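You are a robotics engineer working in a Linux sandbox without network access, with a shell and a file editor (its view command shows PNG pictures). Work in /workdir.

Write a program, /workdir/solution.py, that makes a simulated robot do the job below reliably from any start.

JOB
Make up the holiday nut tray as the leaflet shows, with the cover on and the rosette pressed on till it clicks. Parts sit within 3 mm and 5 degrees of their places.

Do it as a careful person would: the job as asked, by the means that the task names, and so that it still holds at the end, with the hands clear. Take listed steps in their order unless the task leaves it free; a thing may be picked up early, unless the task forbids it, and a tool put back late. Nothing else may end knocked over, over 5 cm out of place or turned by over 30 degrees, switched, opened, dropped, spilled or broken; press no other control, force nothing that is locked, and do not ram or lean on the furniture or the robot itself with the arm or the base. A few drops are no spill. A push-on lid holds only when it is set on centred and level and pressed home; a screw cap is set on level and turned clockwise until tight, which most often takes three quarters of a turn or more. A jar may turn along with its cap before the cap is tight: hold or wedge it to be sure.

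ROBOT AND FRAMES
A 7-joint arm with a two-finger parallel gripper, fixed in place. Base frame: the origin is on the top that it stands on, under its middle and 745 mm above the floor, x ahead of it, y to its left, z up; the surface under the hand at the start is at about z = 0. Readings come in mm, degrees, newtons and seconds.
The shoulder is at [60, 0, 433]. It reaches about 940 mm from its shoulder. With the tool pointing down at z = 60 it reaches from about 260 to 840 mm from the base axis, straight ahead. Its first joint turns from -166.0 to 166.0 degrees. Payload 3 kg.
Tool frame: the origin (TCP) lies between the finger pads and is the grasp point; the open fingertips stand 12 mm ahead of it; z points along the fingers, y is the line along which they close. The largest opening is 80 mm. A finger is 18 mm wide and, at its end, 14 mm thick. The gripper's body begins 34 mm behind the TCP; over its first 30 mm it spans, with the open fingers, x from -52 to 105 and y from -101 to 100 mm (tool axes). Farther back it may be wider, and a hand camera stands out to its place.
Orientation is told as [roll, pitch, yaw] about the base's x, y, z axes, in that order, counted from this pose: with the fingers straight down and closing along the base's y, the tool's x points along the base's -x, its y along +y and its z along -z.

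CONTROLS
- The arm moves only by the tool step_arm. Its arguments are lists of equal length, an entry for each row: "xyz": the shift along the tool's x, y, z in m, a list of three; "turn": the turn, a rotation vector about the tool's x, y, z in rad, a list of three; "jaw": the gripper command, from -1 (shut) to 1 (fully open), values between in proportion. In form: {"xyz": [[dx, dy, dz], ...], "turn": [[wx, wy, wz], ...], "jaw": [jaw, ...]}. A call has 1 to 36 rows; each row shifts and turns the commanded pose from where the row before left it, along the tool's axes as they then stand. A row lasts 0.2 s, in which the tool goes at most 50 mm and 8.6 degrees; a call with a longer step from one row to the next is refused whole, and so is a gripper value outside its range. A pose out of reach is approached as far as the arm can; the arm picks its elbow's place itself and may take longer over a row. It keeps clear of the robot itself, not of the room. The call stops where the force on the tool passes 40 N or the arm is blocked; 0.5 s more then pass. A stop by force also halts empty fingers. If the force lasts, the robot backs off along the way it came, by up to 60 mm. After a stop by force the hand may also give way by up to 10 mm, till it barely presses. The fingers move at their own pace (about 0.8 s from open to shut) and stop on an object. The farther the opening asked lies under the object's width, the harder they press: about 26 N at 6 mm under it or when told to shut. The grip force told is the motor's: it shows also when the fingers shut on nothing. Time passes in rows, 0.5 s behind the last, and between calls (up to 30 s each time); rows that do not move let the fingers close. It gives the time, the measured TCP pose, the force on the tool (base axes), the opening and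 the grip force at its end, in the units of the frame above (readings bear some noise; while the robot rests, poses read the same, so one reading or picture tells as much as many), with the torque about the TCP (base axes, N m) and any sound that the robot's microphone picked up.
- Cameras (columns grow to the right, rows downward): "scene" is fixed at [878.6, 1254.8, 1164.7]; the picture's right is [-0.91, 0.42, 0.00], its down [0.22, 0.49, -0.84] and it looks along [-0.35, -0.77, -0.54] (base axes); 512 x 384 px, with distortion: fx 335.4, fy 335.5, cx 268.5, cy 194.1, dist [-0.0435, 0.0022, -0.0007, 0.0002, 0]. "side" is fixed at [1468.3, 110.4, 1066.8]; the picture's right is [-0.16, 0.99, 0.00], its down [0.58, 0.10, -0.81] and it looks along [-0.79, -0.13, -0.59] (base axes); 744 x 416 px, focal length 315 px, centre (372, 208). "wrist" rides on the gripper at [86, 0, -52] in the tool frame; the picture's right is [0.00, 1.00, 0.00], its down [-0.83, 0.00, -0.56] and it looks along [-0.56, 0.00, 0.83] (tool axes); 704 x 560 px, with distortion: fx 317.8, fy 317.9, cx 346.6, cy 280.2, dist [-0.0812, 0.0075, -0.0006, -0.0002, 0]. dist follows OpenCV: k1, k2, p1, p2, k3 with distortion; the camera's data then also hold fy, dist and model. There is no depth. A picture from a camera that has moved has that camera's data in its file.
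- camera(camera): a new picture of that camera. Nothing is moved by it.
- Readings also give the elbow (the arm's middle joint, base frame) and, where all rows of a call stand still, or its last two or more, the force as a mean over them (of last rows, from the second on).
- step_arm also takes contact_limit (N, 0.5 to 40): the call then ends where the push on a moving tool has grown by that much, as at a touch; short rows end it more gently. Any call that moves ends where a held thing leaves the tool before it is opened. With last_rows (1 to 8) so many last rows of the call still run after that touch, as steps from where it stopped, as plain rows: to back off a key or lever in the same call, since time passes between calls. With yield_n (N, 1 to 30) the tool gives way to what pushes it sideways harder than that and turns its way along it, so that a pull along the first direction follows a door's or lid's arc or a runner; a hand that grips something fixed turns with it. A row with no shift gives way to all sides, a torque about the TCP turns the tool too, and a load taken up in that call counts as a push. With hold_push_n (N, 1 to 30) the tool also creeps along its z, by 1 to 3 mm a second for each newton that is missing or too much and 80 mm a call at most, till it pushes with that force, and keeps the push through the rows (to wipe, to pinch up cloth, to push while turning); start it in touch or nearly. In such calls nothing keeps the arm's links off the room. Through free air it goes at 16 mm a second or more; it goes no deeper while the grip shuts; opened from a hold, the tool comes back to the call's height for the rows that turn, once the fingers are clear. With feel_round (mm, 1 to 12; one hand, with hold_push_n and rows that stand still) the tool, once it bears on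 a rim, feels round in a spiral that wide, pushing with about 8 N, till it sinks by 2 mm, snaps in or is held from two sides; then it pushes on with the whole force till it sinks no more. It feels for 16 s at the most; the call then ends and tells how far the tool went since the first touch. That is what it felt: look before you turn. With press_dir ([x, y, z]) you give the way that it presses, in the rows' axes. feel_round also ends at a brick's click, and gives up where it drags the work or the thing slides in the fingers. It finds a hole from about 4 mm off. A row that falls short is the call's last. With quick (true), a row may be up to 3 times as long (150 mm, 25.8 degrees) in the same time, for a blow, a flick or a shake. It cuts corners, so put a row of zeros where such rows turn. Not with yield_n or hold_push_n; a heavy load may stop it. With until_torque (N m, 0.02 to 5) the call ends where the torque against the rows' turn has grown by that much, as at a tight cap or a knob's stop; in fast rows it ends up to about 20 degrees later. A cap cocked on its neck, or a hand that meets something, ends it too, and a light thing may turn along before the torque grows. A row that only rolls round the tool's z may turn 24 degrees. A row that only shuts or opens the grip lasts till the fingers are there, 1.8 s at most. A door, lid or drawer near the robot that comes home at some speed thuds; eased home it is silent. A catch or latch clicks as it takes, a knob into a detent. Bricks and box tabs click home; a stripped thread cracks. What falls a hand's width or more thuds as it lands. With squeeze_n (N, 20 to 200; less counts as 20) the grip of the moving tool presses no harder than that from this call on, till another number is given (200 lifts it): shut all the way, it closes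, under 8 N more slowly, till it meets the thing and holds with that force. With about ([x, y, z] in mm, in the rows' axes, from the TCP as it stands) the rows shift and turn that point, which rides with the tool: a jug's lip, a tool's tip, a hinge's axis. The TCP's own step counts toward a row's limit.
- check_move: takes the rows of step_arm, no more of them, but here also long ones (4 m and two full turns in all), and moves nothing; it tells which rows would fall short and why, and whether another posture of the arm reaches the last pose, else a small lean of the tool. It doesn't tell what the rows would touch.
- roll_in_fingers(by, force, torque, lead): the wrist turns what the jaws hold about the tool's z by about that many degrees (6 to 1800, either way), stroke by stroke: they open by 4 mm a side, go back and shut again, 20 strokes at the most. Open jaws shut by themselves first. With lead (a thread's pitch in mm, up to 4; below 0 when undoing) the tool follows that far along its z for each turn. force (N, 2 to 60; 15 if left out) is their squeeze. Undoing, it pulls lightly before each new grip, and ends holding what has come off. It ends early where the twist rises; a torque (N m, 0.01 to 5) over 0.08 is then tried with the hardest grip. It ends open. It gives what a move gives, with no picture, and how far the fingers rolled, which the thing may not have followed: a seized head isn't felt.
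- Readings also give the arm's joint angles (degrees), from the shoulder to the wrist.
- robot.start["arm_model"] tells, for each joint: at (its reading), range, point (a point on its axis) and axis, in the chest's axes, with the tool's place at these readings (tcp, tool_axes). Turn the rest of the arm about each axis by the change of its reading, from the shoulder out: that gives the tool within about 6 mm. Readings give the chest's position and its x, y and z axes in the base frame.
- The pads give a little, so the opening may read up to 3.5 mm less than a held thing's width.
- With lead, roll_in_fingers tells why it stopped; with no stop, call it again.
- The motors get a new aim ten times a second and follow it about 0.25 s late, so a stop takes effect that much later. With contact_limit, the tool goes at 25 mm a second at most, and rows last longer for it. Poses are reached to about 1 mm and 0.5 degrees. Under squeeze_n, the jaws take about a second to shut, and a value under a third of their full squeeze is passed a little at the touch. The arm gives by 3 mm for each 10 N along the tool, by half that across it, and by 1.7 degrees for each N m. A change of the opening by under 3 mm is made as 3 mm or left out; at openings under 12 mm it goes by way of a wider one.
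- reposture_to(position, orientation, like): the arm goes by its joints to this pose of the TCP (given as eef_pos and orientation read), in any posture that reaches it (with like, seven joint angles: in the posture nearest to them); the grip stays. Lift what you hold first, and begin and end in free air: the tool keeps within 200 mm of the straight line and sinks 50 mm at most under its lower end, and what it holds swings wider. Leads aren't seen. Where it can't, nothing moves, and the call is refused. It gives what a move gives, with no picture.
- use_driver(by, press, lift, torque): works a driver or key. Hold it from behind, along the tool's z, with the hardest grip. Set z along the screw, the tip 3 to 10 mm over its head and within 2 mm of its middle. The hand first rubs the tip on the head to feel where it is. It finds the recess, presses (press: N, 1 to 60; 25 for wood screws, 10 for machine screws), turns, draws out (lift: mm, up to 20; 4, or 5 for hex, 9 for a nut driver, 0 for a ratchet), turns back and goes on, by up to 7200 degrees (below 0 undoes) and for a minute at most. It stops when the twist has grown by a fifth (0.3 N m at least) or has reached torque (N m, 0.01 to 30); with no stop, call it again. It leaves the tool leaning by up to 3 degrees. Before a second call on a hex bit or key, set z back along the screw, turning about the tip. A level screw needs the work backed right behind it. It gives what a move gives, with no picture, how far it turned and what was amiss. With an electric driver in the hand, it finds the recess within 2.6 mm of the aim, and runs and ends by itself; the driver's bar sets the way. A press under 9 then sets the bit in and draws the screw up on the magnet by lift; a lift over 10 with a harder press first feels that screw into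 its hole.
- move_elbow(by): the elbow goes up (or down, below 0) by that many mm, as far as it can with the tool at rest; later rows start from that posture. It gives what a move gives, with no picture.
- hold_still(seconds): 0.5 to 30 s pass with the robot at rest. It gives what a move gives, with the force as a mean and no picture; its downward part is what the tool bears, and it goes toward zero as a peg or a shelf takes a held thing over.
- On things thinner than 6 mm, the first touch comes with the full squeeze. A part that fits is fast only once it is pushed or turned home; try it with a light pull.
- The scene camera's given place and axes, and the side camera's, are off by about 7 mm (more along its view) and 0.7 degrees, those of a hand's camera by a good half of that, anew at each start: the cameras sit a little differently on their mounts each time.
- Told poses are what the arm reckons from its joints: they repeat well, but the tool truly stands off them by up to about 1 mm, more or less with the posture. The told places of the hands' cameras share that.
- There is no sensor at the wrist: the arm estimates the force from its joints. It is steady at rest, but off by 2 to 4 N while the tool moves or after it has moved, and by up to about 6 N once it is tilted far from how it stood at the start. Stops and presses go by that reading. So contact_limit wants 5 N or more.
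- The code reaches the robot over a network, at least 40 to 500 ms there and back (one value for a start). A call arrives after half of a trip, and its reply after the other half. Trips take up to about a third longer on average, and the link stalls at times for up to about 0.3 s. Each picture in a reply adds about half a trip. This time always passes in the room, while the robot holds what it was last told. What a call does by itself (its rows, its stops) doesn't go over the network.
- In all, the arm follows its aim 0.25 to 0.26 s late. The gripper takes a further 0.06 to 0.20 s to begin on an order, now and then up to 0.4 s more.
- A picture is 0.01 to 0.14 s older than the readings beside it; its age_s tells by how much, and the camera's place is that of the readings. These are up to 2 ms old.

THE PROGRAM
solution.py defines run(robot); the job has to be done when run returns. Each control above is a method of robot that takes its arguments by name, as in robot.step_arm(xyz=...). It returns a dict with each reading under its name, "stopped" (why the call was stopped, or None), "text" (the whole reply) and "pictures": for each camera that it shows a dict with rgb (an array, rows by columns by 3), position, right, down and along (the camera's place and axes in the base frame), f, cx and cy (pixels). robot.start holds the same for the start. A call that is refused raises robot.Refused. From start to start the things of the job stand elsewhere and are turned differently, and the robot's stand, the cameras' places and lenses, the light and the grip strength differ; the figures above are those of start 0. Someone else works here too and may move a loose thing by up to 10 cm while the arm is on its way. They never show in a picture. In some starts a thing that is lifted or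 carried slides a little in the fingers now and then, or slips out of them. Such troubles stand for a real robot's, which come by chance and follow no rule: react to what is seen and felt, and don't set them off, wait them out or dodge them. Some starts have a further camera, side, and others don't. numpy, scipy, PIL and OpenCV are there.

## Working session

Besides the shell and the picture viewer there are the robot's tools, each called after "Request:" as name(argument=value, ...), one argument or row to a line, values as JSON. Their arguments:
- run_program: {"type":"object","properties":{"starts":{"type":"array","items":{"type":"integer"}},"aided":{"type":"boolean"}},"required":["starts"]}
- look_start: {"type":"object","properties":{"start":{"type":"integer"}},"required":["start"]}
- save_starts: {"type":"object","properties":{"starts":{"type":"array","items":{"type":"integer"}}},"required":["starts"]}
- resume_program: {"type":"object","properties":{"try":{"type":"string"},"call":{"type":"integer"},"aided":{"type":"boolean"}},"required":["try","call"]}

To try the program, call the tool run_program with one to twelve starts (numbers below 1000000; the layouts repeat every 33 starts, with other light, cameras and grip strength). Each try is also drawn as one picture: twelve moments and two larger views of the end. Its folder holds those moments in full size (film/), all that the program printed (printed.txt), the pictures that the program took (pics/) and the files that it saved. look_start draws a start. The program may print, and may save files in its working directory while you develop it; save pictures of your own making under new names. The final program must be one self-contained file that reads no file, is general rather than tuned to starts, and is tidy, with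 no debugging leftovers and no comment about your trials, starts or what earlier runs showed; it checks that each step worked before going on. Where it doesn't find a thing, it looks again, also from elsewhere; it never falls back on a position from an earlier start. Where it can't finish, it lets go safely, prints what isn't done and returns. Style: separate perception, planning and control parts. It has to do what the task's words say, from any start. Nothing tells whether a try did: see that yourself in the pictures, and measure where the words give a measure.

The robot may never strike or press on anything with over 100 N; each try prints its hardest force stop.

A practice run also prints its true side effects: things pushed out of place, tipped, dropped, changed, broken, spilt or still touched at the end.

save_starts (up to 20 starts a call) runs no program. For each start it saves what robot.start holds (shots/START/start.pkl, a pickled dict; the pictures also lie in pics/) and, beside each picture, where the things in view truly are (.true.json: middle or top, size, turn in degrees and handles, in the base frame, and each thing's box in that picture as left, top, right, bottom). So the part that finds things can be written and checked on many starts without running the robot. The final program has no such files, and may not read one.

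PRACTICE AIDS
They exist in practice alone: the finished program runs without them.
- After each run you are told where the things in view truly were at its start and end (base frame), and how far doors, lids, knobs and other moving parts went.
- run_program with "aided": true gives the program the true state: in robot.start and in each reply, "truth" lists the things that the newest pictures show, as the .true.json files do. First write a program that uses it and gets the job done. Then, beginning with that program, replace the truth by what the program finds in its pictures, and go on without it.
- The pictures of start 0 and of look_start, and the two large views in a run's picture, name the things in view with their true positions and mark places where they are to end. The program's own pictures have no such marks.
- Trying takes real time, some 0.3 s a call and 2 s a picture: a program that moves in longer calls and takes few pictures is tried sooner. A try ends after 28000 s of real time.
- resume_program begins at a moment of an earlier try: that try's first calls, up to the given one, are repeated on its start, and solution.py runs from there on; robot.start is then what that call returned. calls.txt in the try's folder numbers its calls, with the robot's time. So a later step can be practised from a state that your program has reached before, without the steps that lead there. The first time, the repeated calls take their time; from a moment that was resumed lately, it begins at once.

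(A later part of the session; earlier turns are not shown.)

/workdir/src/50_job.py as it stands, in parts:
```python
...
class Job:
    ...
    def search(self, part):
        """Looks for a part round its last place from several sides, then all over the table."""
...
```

```bash
cd /workdir && cat src/30_planning.py
```

```text
# =============================================================================
# Planning
# =============================================================================

WRIST_RANGE = (-112.0, 202.0)       # tool yaw against the arm's direction that joint 7 allows
WRIST_REACH = 717.0                 # from the shoulder to the wrist's centre
UPPER_ARM, FOREARM, WRIST_OFFSET, FLANGE_TO_TCP = 326.6, 392.8, 88.0, 207.0
EASY_BEND = -12.0                   # of the tool against the line from elbow to wrist
RETREAT = 50.0                      # how far the hand draws back from a part that it let go
TOWING_OPENING = 16.0
LANDING = 19.0                      # the least height of the TCP when it stands a part aside
CARRY_BOTTOM = 62.0                 # a carried part's foot passes over everything in the tray


class Linkage:
    """Gives the tool's pose for a posture, from the arm's model and its pose at the start."""

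    def __init__(self, start, tool):
        model, self.at_start = start["arm_model"], tool
        chest = shift(*start["chest position"])
        chest[:3, :3] = np.transpose(start["chest axes"])
        self.joints = list(zip(model["at"], moved(chest, model["point"]), model["axis"] @ chest[:3, :3].T))

    def tool(self, posture):
        pose = np.eye(4)
        for angle, (at, point, axis) in zip(posture, self.joints):
            pose = pose @ shift(*point) @ turn(*((angle - at) * axis)) @ shift(*-point)
        return pose @ self.at_start


def leaflet_points(pose, width):
    return moved(pose, np.vstack([segment((-width / 2, y, 0), (width / 2, y, 0), 14)
                                  for y in np.arange(0, LEAFLET_SIZE[1] + 1, 15)]))


class Obstacles:
    """What the hand, and a part in it, have to keep clear of."""

    def __init__(self, scene, without=()):
        groups = [(points, 3.0) for points in BASE_BLOCKS]
        if scene.leaflet is not None:
            groups.append((leaflet_points(*scene.leaflet), 10.0))
        groups += [(part_points(part), 0.0) for part in scene.parts if part not in without]
        self.points = np.vstack([points for points, _ in groups])
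        self.margins = np.concatenate([np.full(len(points), m) for points, m in groups])

    def clearance(self, pose, boxes):
        """The room left round these boxes of a body at this pose, up to 20 mm."""
        local = moved(inverse(pose), self.points)
        low, high = boxes[:, :, 0].min(axis=0) - 30, boxes[:, :, 1].max(axis=0) + 30
        near = np.all((local > low) & (local < high), axis=1)
        return (box_distance(boxes, local[near]) - self.margins[near]).min(initial=20.0)

    def hand_clearance(self, pose, opening):
        boxes = hand_boxes(opening)
        depths = np.abs(pose[2, :3]) @ np.diff(boxes[2:], axis=2)[..., 0].T / 2
        over_table = (moved(pose, boxes[2:].mean(axis=2))[:, 2] - depths).min() - BOARD_TOP
        return min(self.clearance(pose, boxes), over_table)

    def way_clearance(self, poses, opening, part=None, hold=None):
        room = min(self.hand_clearance(pose, opening) for pose in poses)
        if part is not None:
            boxes = part_boxes(part)
            room = min([room] + [self.clearance(pose @ hold, boxes) for pose in poses])
        return room


def polar(pose):
    """A tool pose as radius, azimuth, height, yaw against the arm, pitch and roll."""
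    offset = pose[:3, 3] - SHOULDER
    yaw, pitch, roll = tool_angles(pose)
    azimuth = heading(offset)
    return np.array([length(offset[:2]), azimuth, pose[2, 3],
                     wrapped(yaw - azimuth, np.mean(WRIST_RANGE) - 180), pitch, roll])


def from_polar(radius, azimuth, z, swivel, pitch=0.0, roll=0.0):
    x, y, _ = moved(turn(z=azimuth), [radius, 0, 0]) + SHOULDER
    return tool_pose((x, y, z), azimuth + swivel, pitch, roll)


def strain(pose):
    """How awkward a tool pose is for the arm: 0 at ease, infinite when out of reach.

    It takes the arm as upright. Close to the base the arm gets farther by leaning its elbow.
    """
    axis = pose[:3, 2]
    flange = pose[:3, 3] - FLANGE_TO_TCP * axis - SHOULDER
    outward = unit(flange * [1, 1, 0])
    across = unit(outward - (outward @ axis) * axis)
    wrist = flange - WRIST_OFFSET * across
    stretch = max(100.0, length(wrist))
    swivel = wrapped(heading(-across @ pose[:3, :3]), np.mean(WRIST_RANGE) - 180)
    to_end = min(swivel - WRIST_RANGE[0], WRIST_RANGE[1] - swivel)
    if stretch > WRIST_REACH or to_end < 0:
        return np.inf
    at_wrist = np.arccos((FOREARM ** 2 + stretch ** 2 - UPPER_ARM ** 2) / (2 * FOREARM * stretch))
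    bend = np.degrees(np.arctan2(-axis[2], axis @ outward) - at_wrist
                      - np.arctan2(-wrist[2], wrist @ outward))
    return (max(0, stretch - 690) + max(0, 235 - stretch) / 3 + max(0, 25 - to_end)
            + max(0, EASY_BEND - bend))


def arc(start, goal, rise=0.0, widen=0.0, lag=0.0):
    """A way round the robot's base, arched up and outward, with its turn early or late."""
    a, b = polar(start), polar(goal)
    span = np.abs(b - a)
    count = int(max(length(goal[:3, 3] - start[:3, 3]) / 22, span[3:].max() / 9,
                    (abs(rise) + abs(widen)) / 12)) + 2
    poses = []
    for share in np.linspace(0, 1, count + 1):
        point = a + share * (b - a)
        arch = np.sin(np.pi * share)
        point[0] += widen * arch
        point[2] += rise * min(1.0, 2.5 * arch)
        point[3] -= lag * arch / np.pi * (b[3] - a[3])
        poses.append(from_polar(*point))
    return poses


def ways(start, goal, obstacles, opening, part=None, hold=None):
    """Ways from start to goal that touch nothing, the most direct first."""
    needed = min(6.0, obstacles.way_clearance([start, goal], opening, part, hold) - 0.5)
    shapes = itertools.product((0, 25, 60, 120, 220), (0, 40, -40, 90), (0, 1, -1))
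    for rise, widen, lag in sorted(shapes, key=lambda s: s[0] + 0.6 * abs(s[1]) + 15 * abs(s[2])):
        poses = arc(start, goal, rise, widen, lag)
        if all(obstacles.way_clearance([pose], opening, part, hold) >= needed for pose in poses):
            yield poses


def unwinding_ways(linkage, joints, obstacles, opening):
    """Pairs of postures by which the joints lift the empty hand and then turn the arm upright.

    With the upper arm upright and the wrist straight, the joints next to them turn
    against each other almost without moving the hand.
    """
    start = linkage.tool(joints)
    needed = min(20.0, obstacles.hand_clearance(start, opening)) - 2
    for aside, elbow in itertools.product((0, -15, 15, -35, 35), (125, 140, 110)):
        lifted = np.array([joints[0] + aside, 0, joints[2], elbow, joints[4], 0, joints[6]])
        upright = np.array([wrapped(lifted[0] + lifted[2]), 0, 0, 125, 0, 55,
                            np.clip(joints[4] + joints[6], -190, 100)])
        poses = [linkage.tool(posture) for ends in ((joints, lifted), (lifted, upright))
                 for posture in np.linspace(*ends, 20)]
        if (max(abs(lifted[0]), abs(upright[0])) < 160 and min(pose[2, 3] for pose in poses) > start[2, 3] - 15
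                and obstacles.way_clearance(poses, opening) >= needed):
            yield lifted, upright


def paced(poses, step, angle_step=7.5):
    """Rows along the poses, with steps of at most this size and gentle ends."""
    costs = [max(length(b[:3, 3] - a[:3, 3]) / step,
                 length(turn_vector(inverse(a) @ b)) / angle_step, 1e-6)
             for a, b in zip(poses, poses[1:])]
    along = np.r_[0, np.cumsum(costs)]
    for count in itertools.count(1):
        rows = np.arange(count)
        speeds = np.minimum(1, 0.4 * (1 + np.minimum(rows, rows[::-1])))
        if speeds.sum() >= along[-1]:
            break
    marks = np.interp(np.cumsum(speeds) / speeds.sum() * along[-1], along, np.arange(len(poses)))
    indices = np.minimum(marks.astype(int), len(poses) - 2)
    return [blend(poses[i], poses[i + 1], mark - i) for i, mark in zip(indices, marks)]


def thinned(poses, count):
    return [poses[round(i)] for i in np.linspace(0, len(poses) - 1, min(count, len(poses) - 1) + 1)[1:]]


def survey_poses(further):
    """Poses high over the table that see all of it; a further survey takes other ones."""
    offset = 15 * further
    outer = [from_polar(520, azimuth - offset, 400, 0, 8) for azimuth in range(65, -86, -30)]
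    inner = [from_polar(400, azimuth + offset, 400, 180, 10) for azimuth in range(-95, 86, 45)]
    return outer + inner


def view_poses(target, swivel, mount, distance, best_pitch):
    """Tool poses from which the camera sees the target, the best first."""
    yaw = heading(target - SHOULDER) + swivel
    for farther, change in itertools.product((0, 60, 130), (0, -10, 12, -20, 24)):
        pose = tool_pose((0, 0, 0), yaw, best_pitch + change)
        spot = moved(pose @ mount @ turn(x=6), [0, 0, distance + farther])
        pose = shift(*(target - spot)) @ pose
        if strain(pose) < 8:
            yield pose


# For each kind of part: the openings to approach it with, the opening that lets it go, the least
# opening that still holds it, from how far back it is looked at, and the squeeze (N) that it bears.
Handling = collections.namedtuple("Handling", "openings release least standoff squeeze")
HANDLING = {"divider": Handling((24, 16), 20, 1.0, 110, 30),
            "cup": Handling((72, 62, 55), 56, 30, 85, 20),
            "cover": Handling((46, 32), 40, 12, 90, 30),
            "rosette": Handling((66, 54), 58, 30, 85, 28)}

# A plan takes a part at the tool pose and lets it go at the release pose: in its seat, or aside.
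Plan = collections.namedtuple("Plan", "cost part tool grip opening release aside")


def alike(part, pose):
    """The poses in which the part looks the same as in this one."""
    return [pose @ turn(z=yaw) for yaw in range(0, 360, 10 if part.is_round else 180)]


def grips(part, seat):
    """Tool poses in the part's frame that hold it well, each with a cost."""
    def over(tips, x=0.0, yaw=0.0, pitch=0.0):
        angle = np.radians(abs(pitch))
        return tool_pose((x, 0, tips + FINGERTIP * np.cos(angle) + 9 * np.sin(angle)), yaw, pitch)

    if part.kind == "divider":
        x = min(0.0, seat[0, 3] + 2 - DIVIDER_LENGTH[part.variety] / 2)     # one end stays in sight
        return [(2 * abs(pitch), over(10, x, 0, pitch)) for pitch in (0, 8, -8, 16)]
    if part.kind == "cover":
        return [(abs(pitch) + 8 * (yaw % 90 > 0), over(COVER_HEIGHT + 2.5, 0, yaw, pitch))
                for yaw in range(0, 180, 15) for pitch in (0, 10, -10, 20)]
    if part.kind == "cup":
        return [(abs(pitch) / 2, over(25, pitch=pitch)) for pitch in (0, 10, -10, 20, -20, 28, 35, 41)]
    return [(abs(pitch), over(2, pitch=pitch)) for pitch in (0, 10, -10)]


def tips_height(tool, opening):
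    return moved(tool, box_corners(hand_boxes(opening)[:2]))[:, 2].min()


def approach_cost(tool, opening, standoff, obstacles):
    """The cost of coming to a tool pose along the fingers and of leaving it upward."""
    poses = [tool, tool @ shift(z=-standoff), shift(z=55) @ tool]
    cost = max(strain(pose) for pose in poses)
    if cost < np.inf:
        poses += [tool @ shift(z=-18), tool @ shift(z=-45), shift(z=25) @ tool]
        room = obstacles.way_clearance(poses, opening)
        cost += np.inf if room < 1 else 4 * max(0, 8 - room)
    return cost


def swing(start, goal):
    """The cost of the wrist's turn between two tool poses."""
    return 0.04 * abs(polar(goal)[3] - polar(start)[3])


def placings(part, grip, seat, obstacles):
    """The poses in which the part can be let go in its seat with this grip, with their costs."""
    costed = [(approach_cost(pose @ grip, HANDLING[part.kind].release, RETREAT, obstacles), pose)
              for pose in alike(part, seat)]
    return [(cost, pose) for cost, pose in costed if cost < np.inf]


def pick_plans(scene, part, seat, hand, camera_seat):
    """Ways to take the part such that it can be put in its seat, the best first."""
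    obstacles, handling = Obstacles(scene, [part]), HANDLING[part.kind]
    support, plans = part_points(part)[:, 2].min(), []
    for grip_cost, grip in grips(part, camera_seat):
        picks = []
        for pose, opening in itertools.product(alike(part, part.pose), handling.openings):
            tool = pose @ grip
            if tips_height(tool, opening) > support + 1:
                cost = approach_cost(tool, opening, handling.standoff, obstacles)
                picks += [(cost + handling.openings[0] - opening, tool, opening)] * int(cost < np.inf)
        releases = placings(part, grip, seat, obstacles) if picks else []
        releases = sorted(releases, key=lambda pair: pair[0])[:12]
        for cost, tool, opening in sorted(picks, key=lambda pick: pick[0])[:24 * bool(releases)]:
            onward, release = min(((c + swing(tool, pose @ grip), pose @ grip) for c, pose in releases),
                                  key=lambda pair: pair[0])
            plans.append(Plan(grip_cost + cost + swing(hand, tool) + onward, part, tool, grip,
                              opening, release, False))
    return plans


def landing_poses(scene, part):
    """For each pitch of the tool, the best pose over a free spot to let a part go in, with its cost."""
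    obstacles = Obstacles(scene, [part])

    def room(spot):
        return length((obstacles.points - spot)[:, :2]).min()

    spots = [spot for spot in scene.free_spots if room(spot) > 34]
    spots.sort(key=lambda spot: abs(length((spot - SHOULDER)[:2]) - 500) / 6 - min(room(spot), 90))
    found = []
    for pitch in range(-40, 65, 8):
        poses = [tool_pose(spot + LANDING * UP, yaw, pitch) for spot in spots[:3] for yaw in range(0, 360, 30)]
        costs = [approach_cost(pose, HANDLING[part.kind].openings[0], RETREAT, obstacles) for pose in poses]
        if min(costs, default=np.inf) < np.inf:
            found.append((min(costs), poses[np.argmin(costs)]))
    return found


def landings(poses, part, tool):
    """The landing poses for a part held by the tool at this pose, with their costs, the best first."""
    hold, surface = inverse(tool) @ part.pose, moved(inverse(tool), part_points(part))
    costed = [(cost + 2 * max(6, tilt(pose @ hold)) + swing(tool, pose),
               shift(z=max(0, pose[2, 3] - LANDING - moved(pose, surface)[:, 2].min())) @ pose)
              for cost, pose in poses]
    return sorted(costed, key=lambda pair: pair[0])


def aside_plans(scene, part, hand):
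    """Ways to take a round part however it lies, and stand it on a free spot.

    Let go nearly upright, it falls on its foot. One that lies on its head, or can be
    taken only by its ends, gets as far as its side and is taken again.
    """
    poses = landing_poses(scene, part) if part.is_round else []
    obstacles, handling, plans = Obstacles(scene, [part]), HANDLING[part.kind], []
    floor = max(part_points(part)[:, 2].min() + 2, min(BOARD_TOP + 1.5, part.middle[2] - 4))
    heights = (0, 10) if part.kind == "cup" else (0,)
    for yaw, pitch, opening, higher in itertools.product(range(0, 360, 8), range(-24, 57, 8),
                                                         handling.openings, heights if poses else ()):
        tool = tool_pose(part.middle + higher * UP, yaw, pitch)
        slant = abs(tool[:3, 1] @ part.pose[:3, 2])
        by_ends = slant > 0.985 and part.kind == "cup"
        if not (by_ends or slant < (0.15 if part.kind == "cup" else 0.3)):
            continue
        rise = max(0, floor - tips_height(tool, opening))
        tool = shift(z=rise) @ tool
        cost = approach_cost(tool, opening, handling.standoff, obstacles) + 0.2 * abs(pitch)
        cost += handling.openings[0] - opening + 2 * higher + 4 * rise + (0 if by_ends else 100 * slant)
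        if cost < np.inf:
            onward, release = landings(poses, part, tool)[0]
            plans.append(Plan(cost + onward + swing(hand, tool), part, tool, inverse(part.pose) @ tool,
                              opening, release, True))
    return plans


def is_alike(tool, other):
    change = inverse(tool) @ other
    return length(change[:3, 3]) < 10 and length(turn_vector(change)) < 7.5


def rehearsal(hand, plan):
    """Poses along all of a plan, for the arm to check."""
    before = plan.tool @ shift(z=-HANDLING[plan.part.kind].standoff)
    lifted, over = shift(z=55) @ plan.tool, shift(z=55) @ plan.release
    return [*thinned(arc(hand, before), 12), plan.tool, lifted, *thinned(arc(lifted, over), 14),
            plan.release]


def raised(part, tool, hold, bottom):
    """The tool pose, raised till the lowest point of the held part is at this height."""
    lowest = moved(tool @ hold, box_corners(part_boxes(part)))[:, 2].min()
    return shift(z=max(0.0, bottom - lowest)) @ tool


def lifting_way(part, tool, hold, opening, obstacles):
    """The way up with a part just gripped; from under an overhang it is drawn out first."""
    low, top = shift(z=7) @ tool, raised(part, tool, hold, CARRY_BOTTOM)
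    needed = min(5.0, obstacles.way_clearance([low], opening, part, hold)) - 1
    outward = unit((part.middle - SHOULDER) * [1, 1, 0])
    if not part.is_round:
        outward = max((levelled(part.pose) @ turn(z=yaw) for yaw in range(0, 360, 90)),
                      key=lambda pose: pose[:3, 0] @ outward)[:3, 0]
    for distance in range(0, 131, 10):
        aside = shift(*(distance * outward))
        poses = [blend(low, aside @ low, share) for share in (0.3, 0.6, 1)]
        poses += [aside @ blend(low, top, share) for share in np.linspace(0.2, 1, 5)]
        if obstacles.way_clearance(poses, opening, part, hold) >= needed:
            return [low, aside @ low, aside @ top] if distance else [top]
    return [top]


HOVER = {"divider": 48, "cup": 48, "cover": 48, "rosette": 22}    # heights over the seat


def entry_way(part):
    """Poses of a part, in the frame of its seat, that lead from just above it down into it.

    A divider has little play along its length. One end goes into its slot first and is
    slid against the slot's back; that puts the other end over its own slot.
    """
    if part.kind == "divider":
        leaning = turn(y=3.5)
        return [shift(-1.8, 0, 36) @ leaning, shift(-1.8, 0, 19) @ leaning,
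                shift(1.6, 0, 19) @ leaning, shift(1.0, 0, 13), shift(z=7), shift(z=-4)]
    if part.kind == "rosette":
        return [shift(z=11), shift(z=-3), np.eye(4)]
    return [shift(z=28 if part.kind == "cup" else 27), shift(z=5), shift(z=-4)]


def cover_room(scene, tray_pose):
    """The room that the robot's base and the leaflet leave the cover over a tray at this pose."""
    obstacles, boxes = Obstacles(scene, scene.parts), part_boxes(Part("cover", "", tray_pose))
    return min(obstacles.clearance(tray_pose @ shift(z=z), boxes) for z in (TRAY_FLOOR, CARRY_BOTTOM))


def crowding(scene, tray_pose):
    """How badly a tray at this pose stands: in the cover's way, or close to the robot."""
    nearness = max(0, 290 - length((tray_pose[:3, 3] - SHOULDER)[:2]))
    return 10 * max(0, 12 - cover_room(scene, tray_pose)) + nearness


def towing_plans(scene, farthest):
    """Ways to draw the tray, by the inside of a wall, to where it has more room.

    Each is the tool pose at which the fingers touch the wall, and the shift from there.
    """
    tray, now = scene.tray, crowding(scene, scene.tray.pose)
    loose = np.vstack([part_points(part) for part in scene.parts if part is not tray and not part.placed])
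    slab = np.array([((-TRAY_SLAB[0], TRAY_SLAB[0]), (-TRAY_SLAB[1], TRAY_SLAB[1]), (0, TRAY_TOP))])

    def room(pose):
        return min(40.0, box_distance(slab, moved(inverse(pose), loose)).min())

    options = []
    for quarter, slant, distance in itertools.product(range(4), range(-16, 17, 4), range(10, farthest + 1, 10)):
        frame, wall = tray.pose @ turn(z=90 * quarter), TRAY_INSIDE[quarter % 2]
        pull = distance * (frame @ turn(z=slant))[:3, 0]
        after = shift(*pull) @ tray.pose
        gain = now - crowding(scene, after) - 0.3 * distance - 0.2 * abs(slant)
        if gain > 10 and room(after) > room(tray.pose) - 1:
            spot = (wall - 9, wall * np.tan(np.radians(slant)), TRAY_TOP - 2)
            options += [(gain, frame @ tool_pose(spot, yaw), pull) for yaw in (0, 180)]
    before, beyond = Obstacles(scene), Obstacles(scene, [tray, *(p for p in scene.parts if p.placed)])
    for _, touch, pull in sorted(options, key=lambda option: -option[0]):
        if approach_cost(shift(*(-8 * unit(pull))) @ touch, TOWING_OPENING, 80, before) \
                + approach_cost(shift(*pull) @ touch, TOWING_OPENING, RETREAT, beyond) < 60:
            yield touch, pull
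```

```bash
cd /workdir && cat src/25_eyes.py; cat dev/hooks.py; cat sum; cat mk
```

```text
WORK_AREA = ((-250, -750), (1050, 750))
WANTED = collections.Counter((step.kind, step.variety) for step in leaflet_steps())

# By how many mm and degrees, along and about its own axes, a part may be off in the fingers.
HOLD_SPREAD = {"divider": (3, 1, 1, 0.5, 3, 1), "cup": (0.8, 1, 5, 1, 12, 0.01),
               "cover": (2, 2, 2, 3, 3, 4), "rosette": (0.8, 1, 3, 2, 8, 0.01)}
# And by how many it may be off its seat after it was put there.
SEAT_SPREAD = {"divider": (0.01, 0.3, 6, 0.01, 3, 0.15), "cup": (5, 5, 0.6, 2, 2, 0.01),
               "cover": (3, 3, 5, 2, 2, 2), "rosette": (0.6, 0.6, 4, 3, 3, 0.01)}
# The heights at which a part that was moved or dropped is looked for standing.
FLOORS = {"divider": (BOARD_TOP, TRAY_FLOOR), "cup": (BOARD_TOP,), "rosette": (BOARD_TOP,),
          "cover": (5, 20, TRAY_TOP, 50)}


def hides(block, eye, points):
    """Whether the box round a block stands between the eye and any of the points."""
    rays = points - eye
    bounds = np.array([block.min(axis=0), block.max(axis=0)]) - eye
    shares = bounds[:, None] / np.where(rays == 0, 1e-9, rays)
    enter, leave = shares.min(axis=0).max(axis=1), shares.max(axis=0).min(axis=1)
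    return bool(np.any((enter < leave) & (enter < 0.98) & (leave > 0)))


def is_good(part, fit):
    """Whether a fit shows the part. Of a cup on its side the mouth tells little."""
    return fit.quality >= GOOD_FIT[part.kind] or (part.kind == "cup" and tilt(fit.pose) > 45
                                                  and fit.scores[0] > 0.65)


def area_round(point, reach):
    return point[:2] - reach, point[:2] + reach


class Eyes:
    """Keeps the scene up to date from pictures of the wrist camera."""

    def __init__(self, camera, scene):
        self.camera, self.scene = camera, scene

    def sights(self, views, part):
        """The views, each with the pixels in which nothing hides this part, or the cover's knob."""
        points = moved(part.pose, part_blocks(part)[0]) if part.kind == "cover" else part_points(part)
        sights = []
        for view in views:
            covers = list(BASE_BLOCKS)
            for other in self.scene.parts:
                if other is not part:
                    back = inverse(other.pose)
                    eye, local = moved(back, view.pose[:3, 3]), moved(back, points)
                    covers += [moved(other.pose, block) for block in part_blocks(other)
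                               if hides(block, eye, local)]
            sights.append((view, view.clear(covers)))
        return sights

    def fit(self, part, views, slack=6):
        sights = self.sights(views, part)
        if part.kind == "tray":
            cups = [other for other in self.scene.parts if other.kind == "cup" and other.placed]
            if len(cups) < 9:
                return fit_part(part, levelled(part.pose), sights, slack)
            return fit_part(part, levelled(part.pose), [(view, view.clear()) for view in views], slack,
                            shape=full_tray_looks(part, cups))
        if part.placed and part.kind == "cover":
            return fit_part(part, levelled(part.pose, TRAY_FLOOR), sights, slack, 0.1, 0.2,
                            looks(part.kind, part.variety, True))
        fit = fit_part(part, part.pose, sights, slack)
        floor = min((0, BOARD_TOP, TRAY_FLOOR), key=lambda z: abs(z - fit.pose[2, 3]))
        if part.is_round and tilt(fit.pose) < 10 and abs(floor - fit.pose[2, 3]) < 4:
            standing = fit_part(part, levelled(fit.pose, floor), sights, 4, 0.1, 0.3)
            if standing.quality > fit.quality - 0.08:
                return standing
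        return fit

    def track(self, part, views, slack=6):
        """Refines a part's pose. False if the pictures do not show it there."""
        fit = self.fit(part, views, slack)
        in_sight = fit.shown > 0.2 or (fit.shown > 0.08 and fit.quality > 0.75 and max(fit.doubt[:2]) < 0.6)
        if not is_good(part, fit) or not in_sight:
            return False
        self.scene.move(part, fit.pose)
        return True

    def seat_error(self, part, seat, views):
        """How far the pictures show a part to be off its seat; infinite if it is nowhere near."""
        seat = seat if part.is_round else nearest_alike(seat, part.pose)
        fit = Fit(looks(part.kind, part.variety, True), seat, self.sights(views, part),
                  SEAT_SPREAD[part.kind], (5, 3.5, 2.5, 1.5, 0.5), PIVOT[part.kind])
        if fit.quality < 0.85 * GOOD_FIT[part.kind] or fit.shown < 0.1:
            return np.inf
        part.pose = fit.pose
        if part.kind != "cup":
            points = box_corners(part_boxes(part))
            return length(moved(part.pose, points) - moved(seat, points)).max()
        if tilt(part.pose) > 4 or abs(part.pose[2, 3] - TRAY_FLOOR) > 2.5:
            return np.inf
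        part.pose = levelled(part.pose @ shift(z=PIVOT["cup"]), TRAY_FLOOR)
        return length((part.pose - seat)[:2, 3])

    def is_free(self, part, middle):
        """Whether a part can be at this point: not within another one or behind the leaflet."""
        if self.scene.leaflet is not None:
            sheet, width = self.scene.leaflet
            along, behind, _ = moved(inverse(levelled(sheet)), middle)
            if abs(along) < width / 2 and behind > 0:
                return False
        for other in self.scene.parts:
            if other is part or other.kind == "tray":
                continue
            if other.kind == "cover":
                distance = length(moved(other.pose, [0, 0, KNOB_TOP - 8]) - middle)
            else:
                distance = box_distance(part_boxes(other), moved(inverse(other.pose), [middle]))[0]
            if distance < (2 if part.kind == "divider" else 10) + 6 * (part.kind == other.kind):
                return False
        return True

    def take_stock(self, views):
        """Adds the parts that the pictures show and that are still missing. True if none is."""
        sights = [(view, view.clear()) for view in views]
        coloured = [colour for kind, colour in WANTED if kind == "cup" and colour != "white"]
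        for kind, varieties in (("cup", coloured), ("cup", ["white"]), ("divider", DIVIDER_LENGTH),
                                ("cover", [""]), ("rosette", [""])):
            missing = [v for v in varieties if len(self.scene.all(kind, v)) < WANTED[kind, v]]
            for variety, fit in candidates(kind, missing, sights, WORK_AREA) if missing and sights else []:
                part = Part(kind, variety, fit.pose)
                if (is_good(part, fit) and self.is_free(part, part.middle)
                        and len(self.scene.all(kind, variety)) < WANTED[kind, variety]):
                    self.scene.parts.append(part)
        return all(len(self.scene.all(*sort)) == count for sort, count in WANTED.items())

    def recognise(self, part, views, area):
        """Looks in an area for a part that is no longer where it was."""
        sights = [(view, view.clear()) for view in views]
        if not sights:
            return False
        if part.kind == "tray":
            pose = find_tray(sights, area)
            if pose is not None:
                self.scene.move(part, nearest_alike(pose, part.pose))
            return pose is not None and self.track(part, views)

        def credible(fit):
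            return (is_good(part, fit) and fit.shown > 0.3
                    and self.is_free(part, moved(fit.pose, [0, 0, part.height / 2])))

        fits = [fit for floor in FLOORS[part.kind]
                for _, fit in candidates(part.kind, [part.variety], sights, area, floor) if credible(fit)]
        if part.is_round and len(views) > 1 and all(fit.quality < 0.75 for fit in fits):
            fits += filter(credible, fallen_fits(part, sights, area, functools.partial(self.is_free, part)))
        if fits:
            pose = max(fits, key=lambda fit: fit.quality).pose
            part.pose = pose if part.is_round else nearest_alike(pose, part.pose)
        return bool(fits)

    def check_neighbours(self, part, view):
        """Updates the loose parts next to this one that have left their places."""
        for other in self.scene.parts:
            if other is not part and not other.placed and other.is_round \
                    and length(other.middle - part.middle) < 160:
                fit = self.fit(other, [view])
                if fit.shown > 0.5 and fit.quality < 0.7 * GOOD_FIT[other.kind]:
                    self.recognise(other, [view], area_round(other.middle, 140))

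    def in_hand(self, part, view):
        """The fit of the held part. It may have slid; that it has swung too takes clear evidence."""
        sights, spread = [(view, view.clear(()))], np.array(HOLD_SPREAD[part.kind])
        pivot = moved(inverse(part.pose), view.tool[:3, 3])[2]

        def fitted(swung, spread):
            start = view.tool @ turn(y=swung) @ inverse(view.tool) @ part.pose
            return Fit(looks(part.kind, part.variety), start, sights, spread, (7, 5, 3.5, 2.5, 1.5, 0.5), pivot)

        slid = fitted(0, spread * [1, 1, 1, 1, 1 if part.kind == "cover" else 0.02, 1])
        if slid.quality > 0.8 or part.kind == "divider":    # seen edge on, its swing does not show
            return slid
        swung = max((fitted(angle, spread) for angle in (0, 12, -12, 25, -25)), key=lambda fit: fit.quality)
        return swung if swung.quality > max(0.65, slid.quality + 0.15) else slid


def nearest_alike(pose, other):
    """The pose or its half turn, whichever is turned more like the other."""
    return pose if pose[:3, 0] @ other[:3, 0] > 0 else pose @ turn(z=180)
# ---- dev hooks ----
import pickle as _pk, time as _time
_LOG=dict(views=[],events=[],calls=[]); _COL={'hazelnut':'red','chickpea':'blue','pistachio':'green','raisin':'white','turkish':'purple'}
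_S=dict(job=None,truth=None,n=0)
def _t(): return _S['job'].arm.state['time']
def _ev(*a): _LOG['events'].append('%6.1f #%d '%(_t(),_S['n'])+' '.join(str(x) for x in a))
def _r(v,n=1): return np.round(np.asarray(v,float),n).tolist()
def _err(part,pose=None):
    pose=part.pose if pose is None else pose; mid=moved(pose,[0,0,part.height/2]); best=None
    for t in _S['truth'] or []:
        n=t['name'].split()
        if n[-1]==part.kind and (part.kind not in('cup','divider') or _COL.get(n[0],n[0])==part.variety):
            d=mid-np.array(t['centre'])
            if best is None or length(d)<length(best[0]): best=d,t
    if best is None: return ''
    return 'err%s tilt %.1f/%s'%(_r(best[0]),tilt(pose),best[1]['tilt'])+('' if part.is_round else ' dyaw %.1f'%((heading(pose[:3,0])-best[1]['yaw']+90)%180-90))
class _Robot:
    def __init__(s,r): s.r=r; s.start=r.start; s.Refused=r.Refused
    def __getattr__(s,name):
        def call(**kw):
            _S['n']+=1
            try: rep=getattr(s.r,name)(**kw)
            except s.Refused as e: _ev('REFUSED',name,str(e)[:200]); raise
            if name=='camera': _S['truth']=rep.get('truth'); _S['pic']=_S['n']
            elif name=='check_move':
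                if 'fall short' in rep['text']: _ev('check',rep['text'][:110].replace('\n',' '))
            else:
                _LOG['calls'].append((_S['n'],name,{k:(len(v) if k in('xyz','turn','jaw') else v) for k,v in kw.items()},{k:v for k,v in rep.items() if k not in('truth','pictures','text')}))
                if rep.get('stopped') or rep.get('heard'): _ev('stop',str(rep.get('stopped')).replace('the force on the tool changed by as much as was asked','contact').split(';')[0][:90],'heard',rep.get('heard'),rep['eef_pos'],'F',rep['contact_force'],'gap',rep['finger_gap'])
            return rep
        return call
def _wrap(cls,name,after):
    f=getattr(cls,name)
    def g(self,*a,**k):
        r=f(self,*a,**k); after(self,r,*a,**k); return r
    setattr(cls,name,g)
def _pic(self,r):
    j=_S['job']
    _LOG['views'].append(dict(n=_S['n'],pic={k:v for k,v in r.items() if k!='rgb'},gap=self.gap,pose=self.pose,truth=_S['truth'],
        parts=[(p.kind,p.variety,p.pose.copy(),p.placed,p is j.held) for p in j.scene.parts],leaflet=j.scene.leaflet,spots=list(j.scene.free_spots),hold=j.hold,came_by=j.came_by,fitted={k:j.scene.parts.index(p) for k,p in j.fitted.items()},opening=self.opening))
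_wrap(Arm,'picture',_pic)
_wrap(Eyes,'fit',lambda s,f,p,*a,**k:_ev('  fit',p,'q%.2f'%f.quality,_r(f.scores,2),'shown%.2f'%f.shown,'moved',_r(motion_of(inverse(p.pose)@f.pose)),_err(p,f.pose)) if f.quality<0.45 or p is not None and not (p.is_round and _S.get('nb')) else None)
_cn=Eyes.check_neighbours
def _cn2(s,*a): _S['nb']=1; _cn(s,*a); _S['nb']=0
Eyes.check_neighbours=_cn2
_wrap(Eyes,'in_hand',lambda s,f,p,v:_ev('  hand',p,'q%.2f'%f.quality,_r(f.scores,2),'slid',_r(motion_of(inverse(p.pose)@f.pose)),'doubt',_r(f.doubt),_err(p,f.pose),'gap',v.opening))
_wrap(Eyes,'recognise',lambda s,r,p,v,a:_ev('  recognise',p,r,len(v),_r(p.middle),_err(p)))
_wrap(Arm,'press',lambda s,r,*a,**k:_ev("PRESS",s.state['text'][s.state['text'].find('finger_force'):].replace('\n',' ')[-330:]))
_wrap(Eyes,'take_stock',lambda s,r,v:_ev('stock',r,len(v),len(s.scene.parts),'mount',_r(s.camera.mount[:3,3]),'leaflet',s.scene.leaflet and _r(list(s.scene.leaflet[0][:3,3])+[s.scene.leaflet[1]],0)))
_wrap(Job,'plan',lambda s,p,*a:_ev('ASIDE tilt%.0f->%.0f'%(tilt(p.part.pose),tilt(p.release@inverse(p.grip))) if p.aside else 'plan',p.part,'cost%.0f'%p.cost,_r(polar(p.tool),0),'->',_r(polar(p.release),0),p.opening))
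_fi=Fit.__init__
def _fi2(s,*a,**k): _fi(s,*a,**k); _S['fit']=s
Fit.__init__=_fi2
_wrap(Job,'nudge',lambda s,r,*a:_ev('NUDGE',r))
_wrap(Arm,'take_posture',lambda s,r,p:_ev('POSTURE',r,_r(p,0),_r(s.posture,0)))
_wrap(Eyes,'seat_error',lambda s,r,p,seat,v:_ev('SITS',p,'%.1f'%r,'q%.2f'%_S['fit'].quality,_r(_S['fit'].scores,2),'shown%.2f'%_S['fit'].shown,_r(motion_of(inverse(seat if p.is_round else nearest_alike(seat,p.pose))@_S['fit'].pose)),_err(p,_S['fit'].pose)))
_print=print
def print(*a): _ev('PRINT',*a); _print('%.0fs'%_t(),*a)
_init=Job.__init__
def _init2(s,r): _init(s,r); _S['job']=s
Job.__init__=_init2
def _judge(T):
    tr=[t for t in T if t['name']=='marble tray']
    if not tr: return 'JUDGE no tray'
    tr=tr[0]; P=shift(*tr['centre'][:2])@turn(z=tr['yaw']); out=[]; worst=0
    for st in leaflet_steps():
        want=moved(P@st.seat,[0,0,Part(st.kind,st.variety,P).height/2]) if st.kind!='cover' else moved(P,[0,0,48])
        c=[t for t in T if t['name'].split()[-1]==st.kind and (st.kind not in('cup','divider') or _COL.get(t['name'].split()[0],t['name'].split()[0])==st.variety)]
        d=min([length(want-t['centre']) for t in c],default=99); worst=max(worst,d)
        if d>2.2: out.append('%s %.1f'%(name(st),d))
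    return 'JUDGE %s worst %.1f %s'%('OK' if worst<3 else 'BAD',worst,', '.join(out))
def _final(robot):
    T=robot.camera(camera='wrist').get('truth') if 'truth' in robot.start else None
    r=_judge(T) if T else ''; _ev(r); return r
_run=run
def run(robot):
    t0=_time.process_time()
    try: _run(_Robot(robot))
    except Exception:
        import traceback; _print(traceback.format_exc()[-900:])
    _print(_final(robot))
    j=_S['job']; _LOG['cast']=j.camera.cast; _LOG['seat']=j.camera.seat; _LOG['correction']=j.camera.correction
    _pk.dump(_LOG,open('log.pkl','wb')); open('events.txt','w').write('\n'.join(_LOG['events'])+'\n')
    _print('calls',_S['n'],'pics',len(_LOG['views']),'cpu %.0f'%(_time.process_time()-t0))
#RESUME
#!/usr/bin/env python3
import sys,glob,re
for d in sorted(glob.glob('/workdir/runs/%s*'%sys.argv[1])):
    try: L=open(d+'/events.txt').read().split('\n')
    except Exception: print(d,'no events'); continue
    print('==',d.split('/')[-1],'layout',int(d.split('start')[-1])%33,L[-2][:8])
    for l in L:
        l=re.sub(r'\s+',' ',l.replace(', ',',')); l=re.sub(r'\.0([\],])',r'\1',l)
        e=re.search(r'err\[([^]]*)\]',l); big=e and max(abs(float(x)) for x in e.group(1).split(','))>2.4
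        q=re.search(r' q(\d\.\d+)',l); low=q and float(q.group(1))<0.62
        sl=re.search(r'slid \[([^]]*)\]',l); slid=sl and max(abs(float(x)) for x in sl.group(1).split(','))>4.5
        if re.search('passed its|blocked|left the|thud|ASIDE|recognise|SITS.*False|stock False',l) or big or low or slid: print('  ',l[:int(sys.argv[2]) if len(sys.argv)>2 else 150])
#!/bin/bash
cd /workdir; if [ "$1" = final ]; then python3 dev/build.py; else python3 dev/build.py src/*.py dev/hooks.py; fi | sed 's/.*\] //'; python3 -c "import solution"; python3 -m pyflakes solution.py 2>/dev/null | head
```

```bash
cd /workdir && python3 - <<'E'
s=open('sum').read()
s=s.replace("if re.search('passed its|blocked|left the|thud|ASIDE|recognise|SITS.*False|stock False',l) or big or low or slid:",
"si=re.search(r'SITS \\w* ?\\w+ (inf|\\d+\\.\\d)',l); si=si and float(si.group(1))>1.6\n        if re.search('passed its|blocked|left the|thud|crack|ASIDE|recognise|NUDGE|POSTURE|REFUSED|stock False',l) or big or low or slid or si:")
open('sum','w').write(s)
E
./mk; ./sum 019_start37
```

```text
2238 lines
== 019_start37 layout 4  633.7 #
    81.4 #48 fit red cup q0.00 [0,0] shown0.00 moved [0,0,0,0,0,0] err[0.3,-1,-0.5] tilt 15.6/15
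    346.9 #199 fit white cup q0.88 [0.81,0.95] shown1.00 moved [-0.4,-0.8,2.7,-0.3,-0.9,0] err[0.3,-2.2,2.8] tilt 2.1/0
    416.3 #239 fit white cup q0.63 [0.64,0.62] shown1.00 moved [0.2,-4.4,0,-5.7,-0.8,-0] err[0.5,-3.5,0.5] tilt 5.9/0
    433.3 #247 hand white cup q0.89 [0.88,0.9] slid [4.7,0.4,0.8,0.3,-5.5,-0] doubt [0.4,0.3,0.3,0.6,0.3,0] err[0.4,-0.2,1.1] tilt 5.3/6 gap 44.1
```

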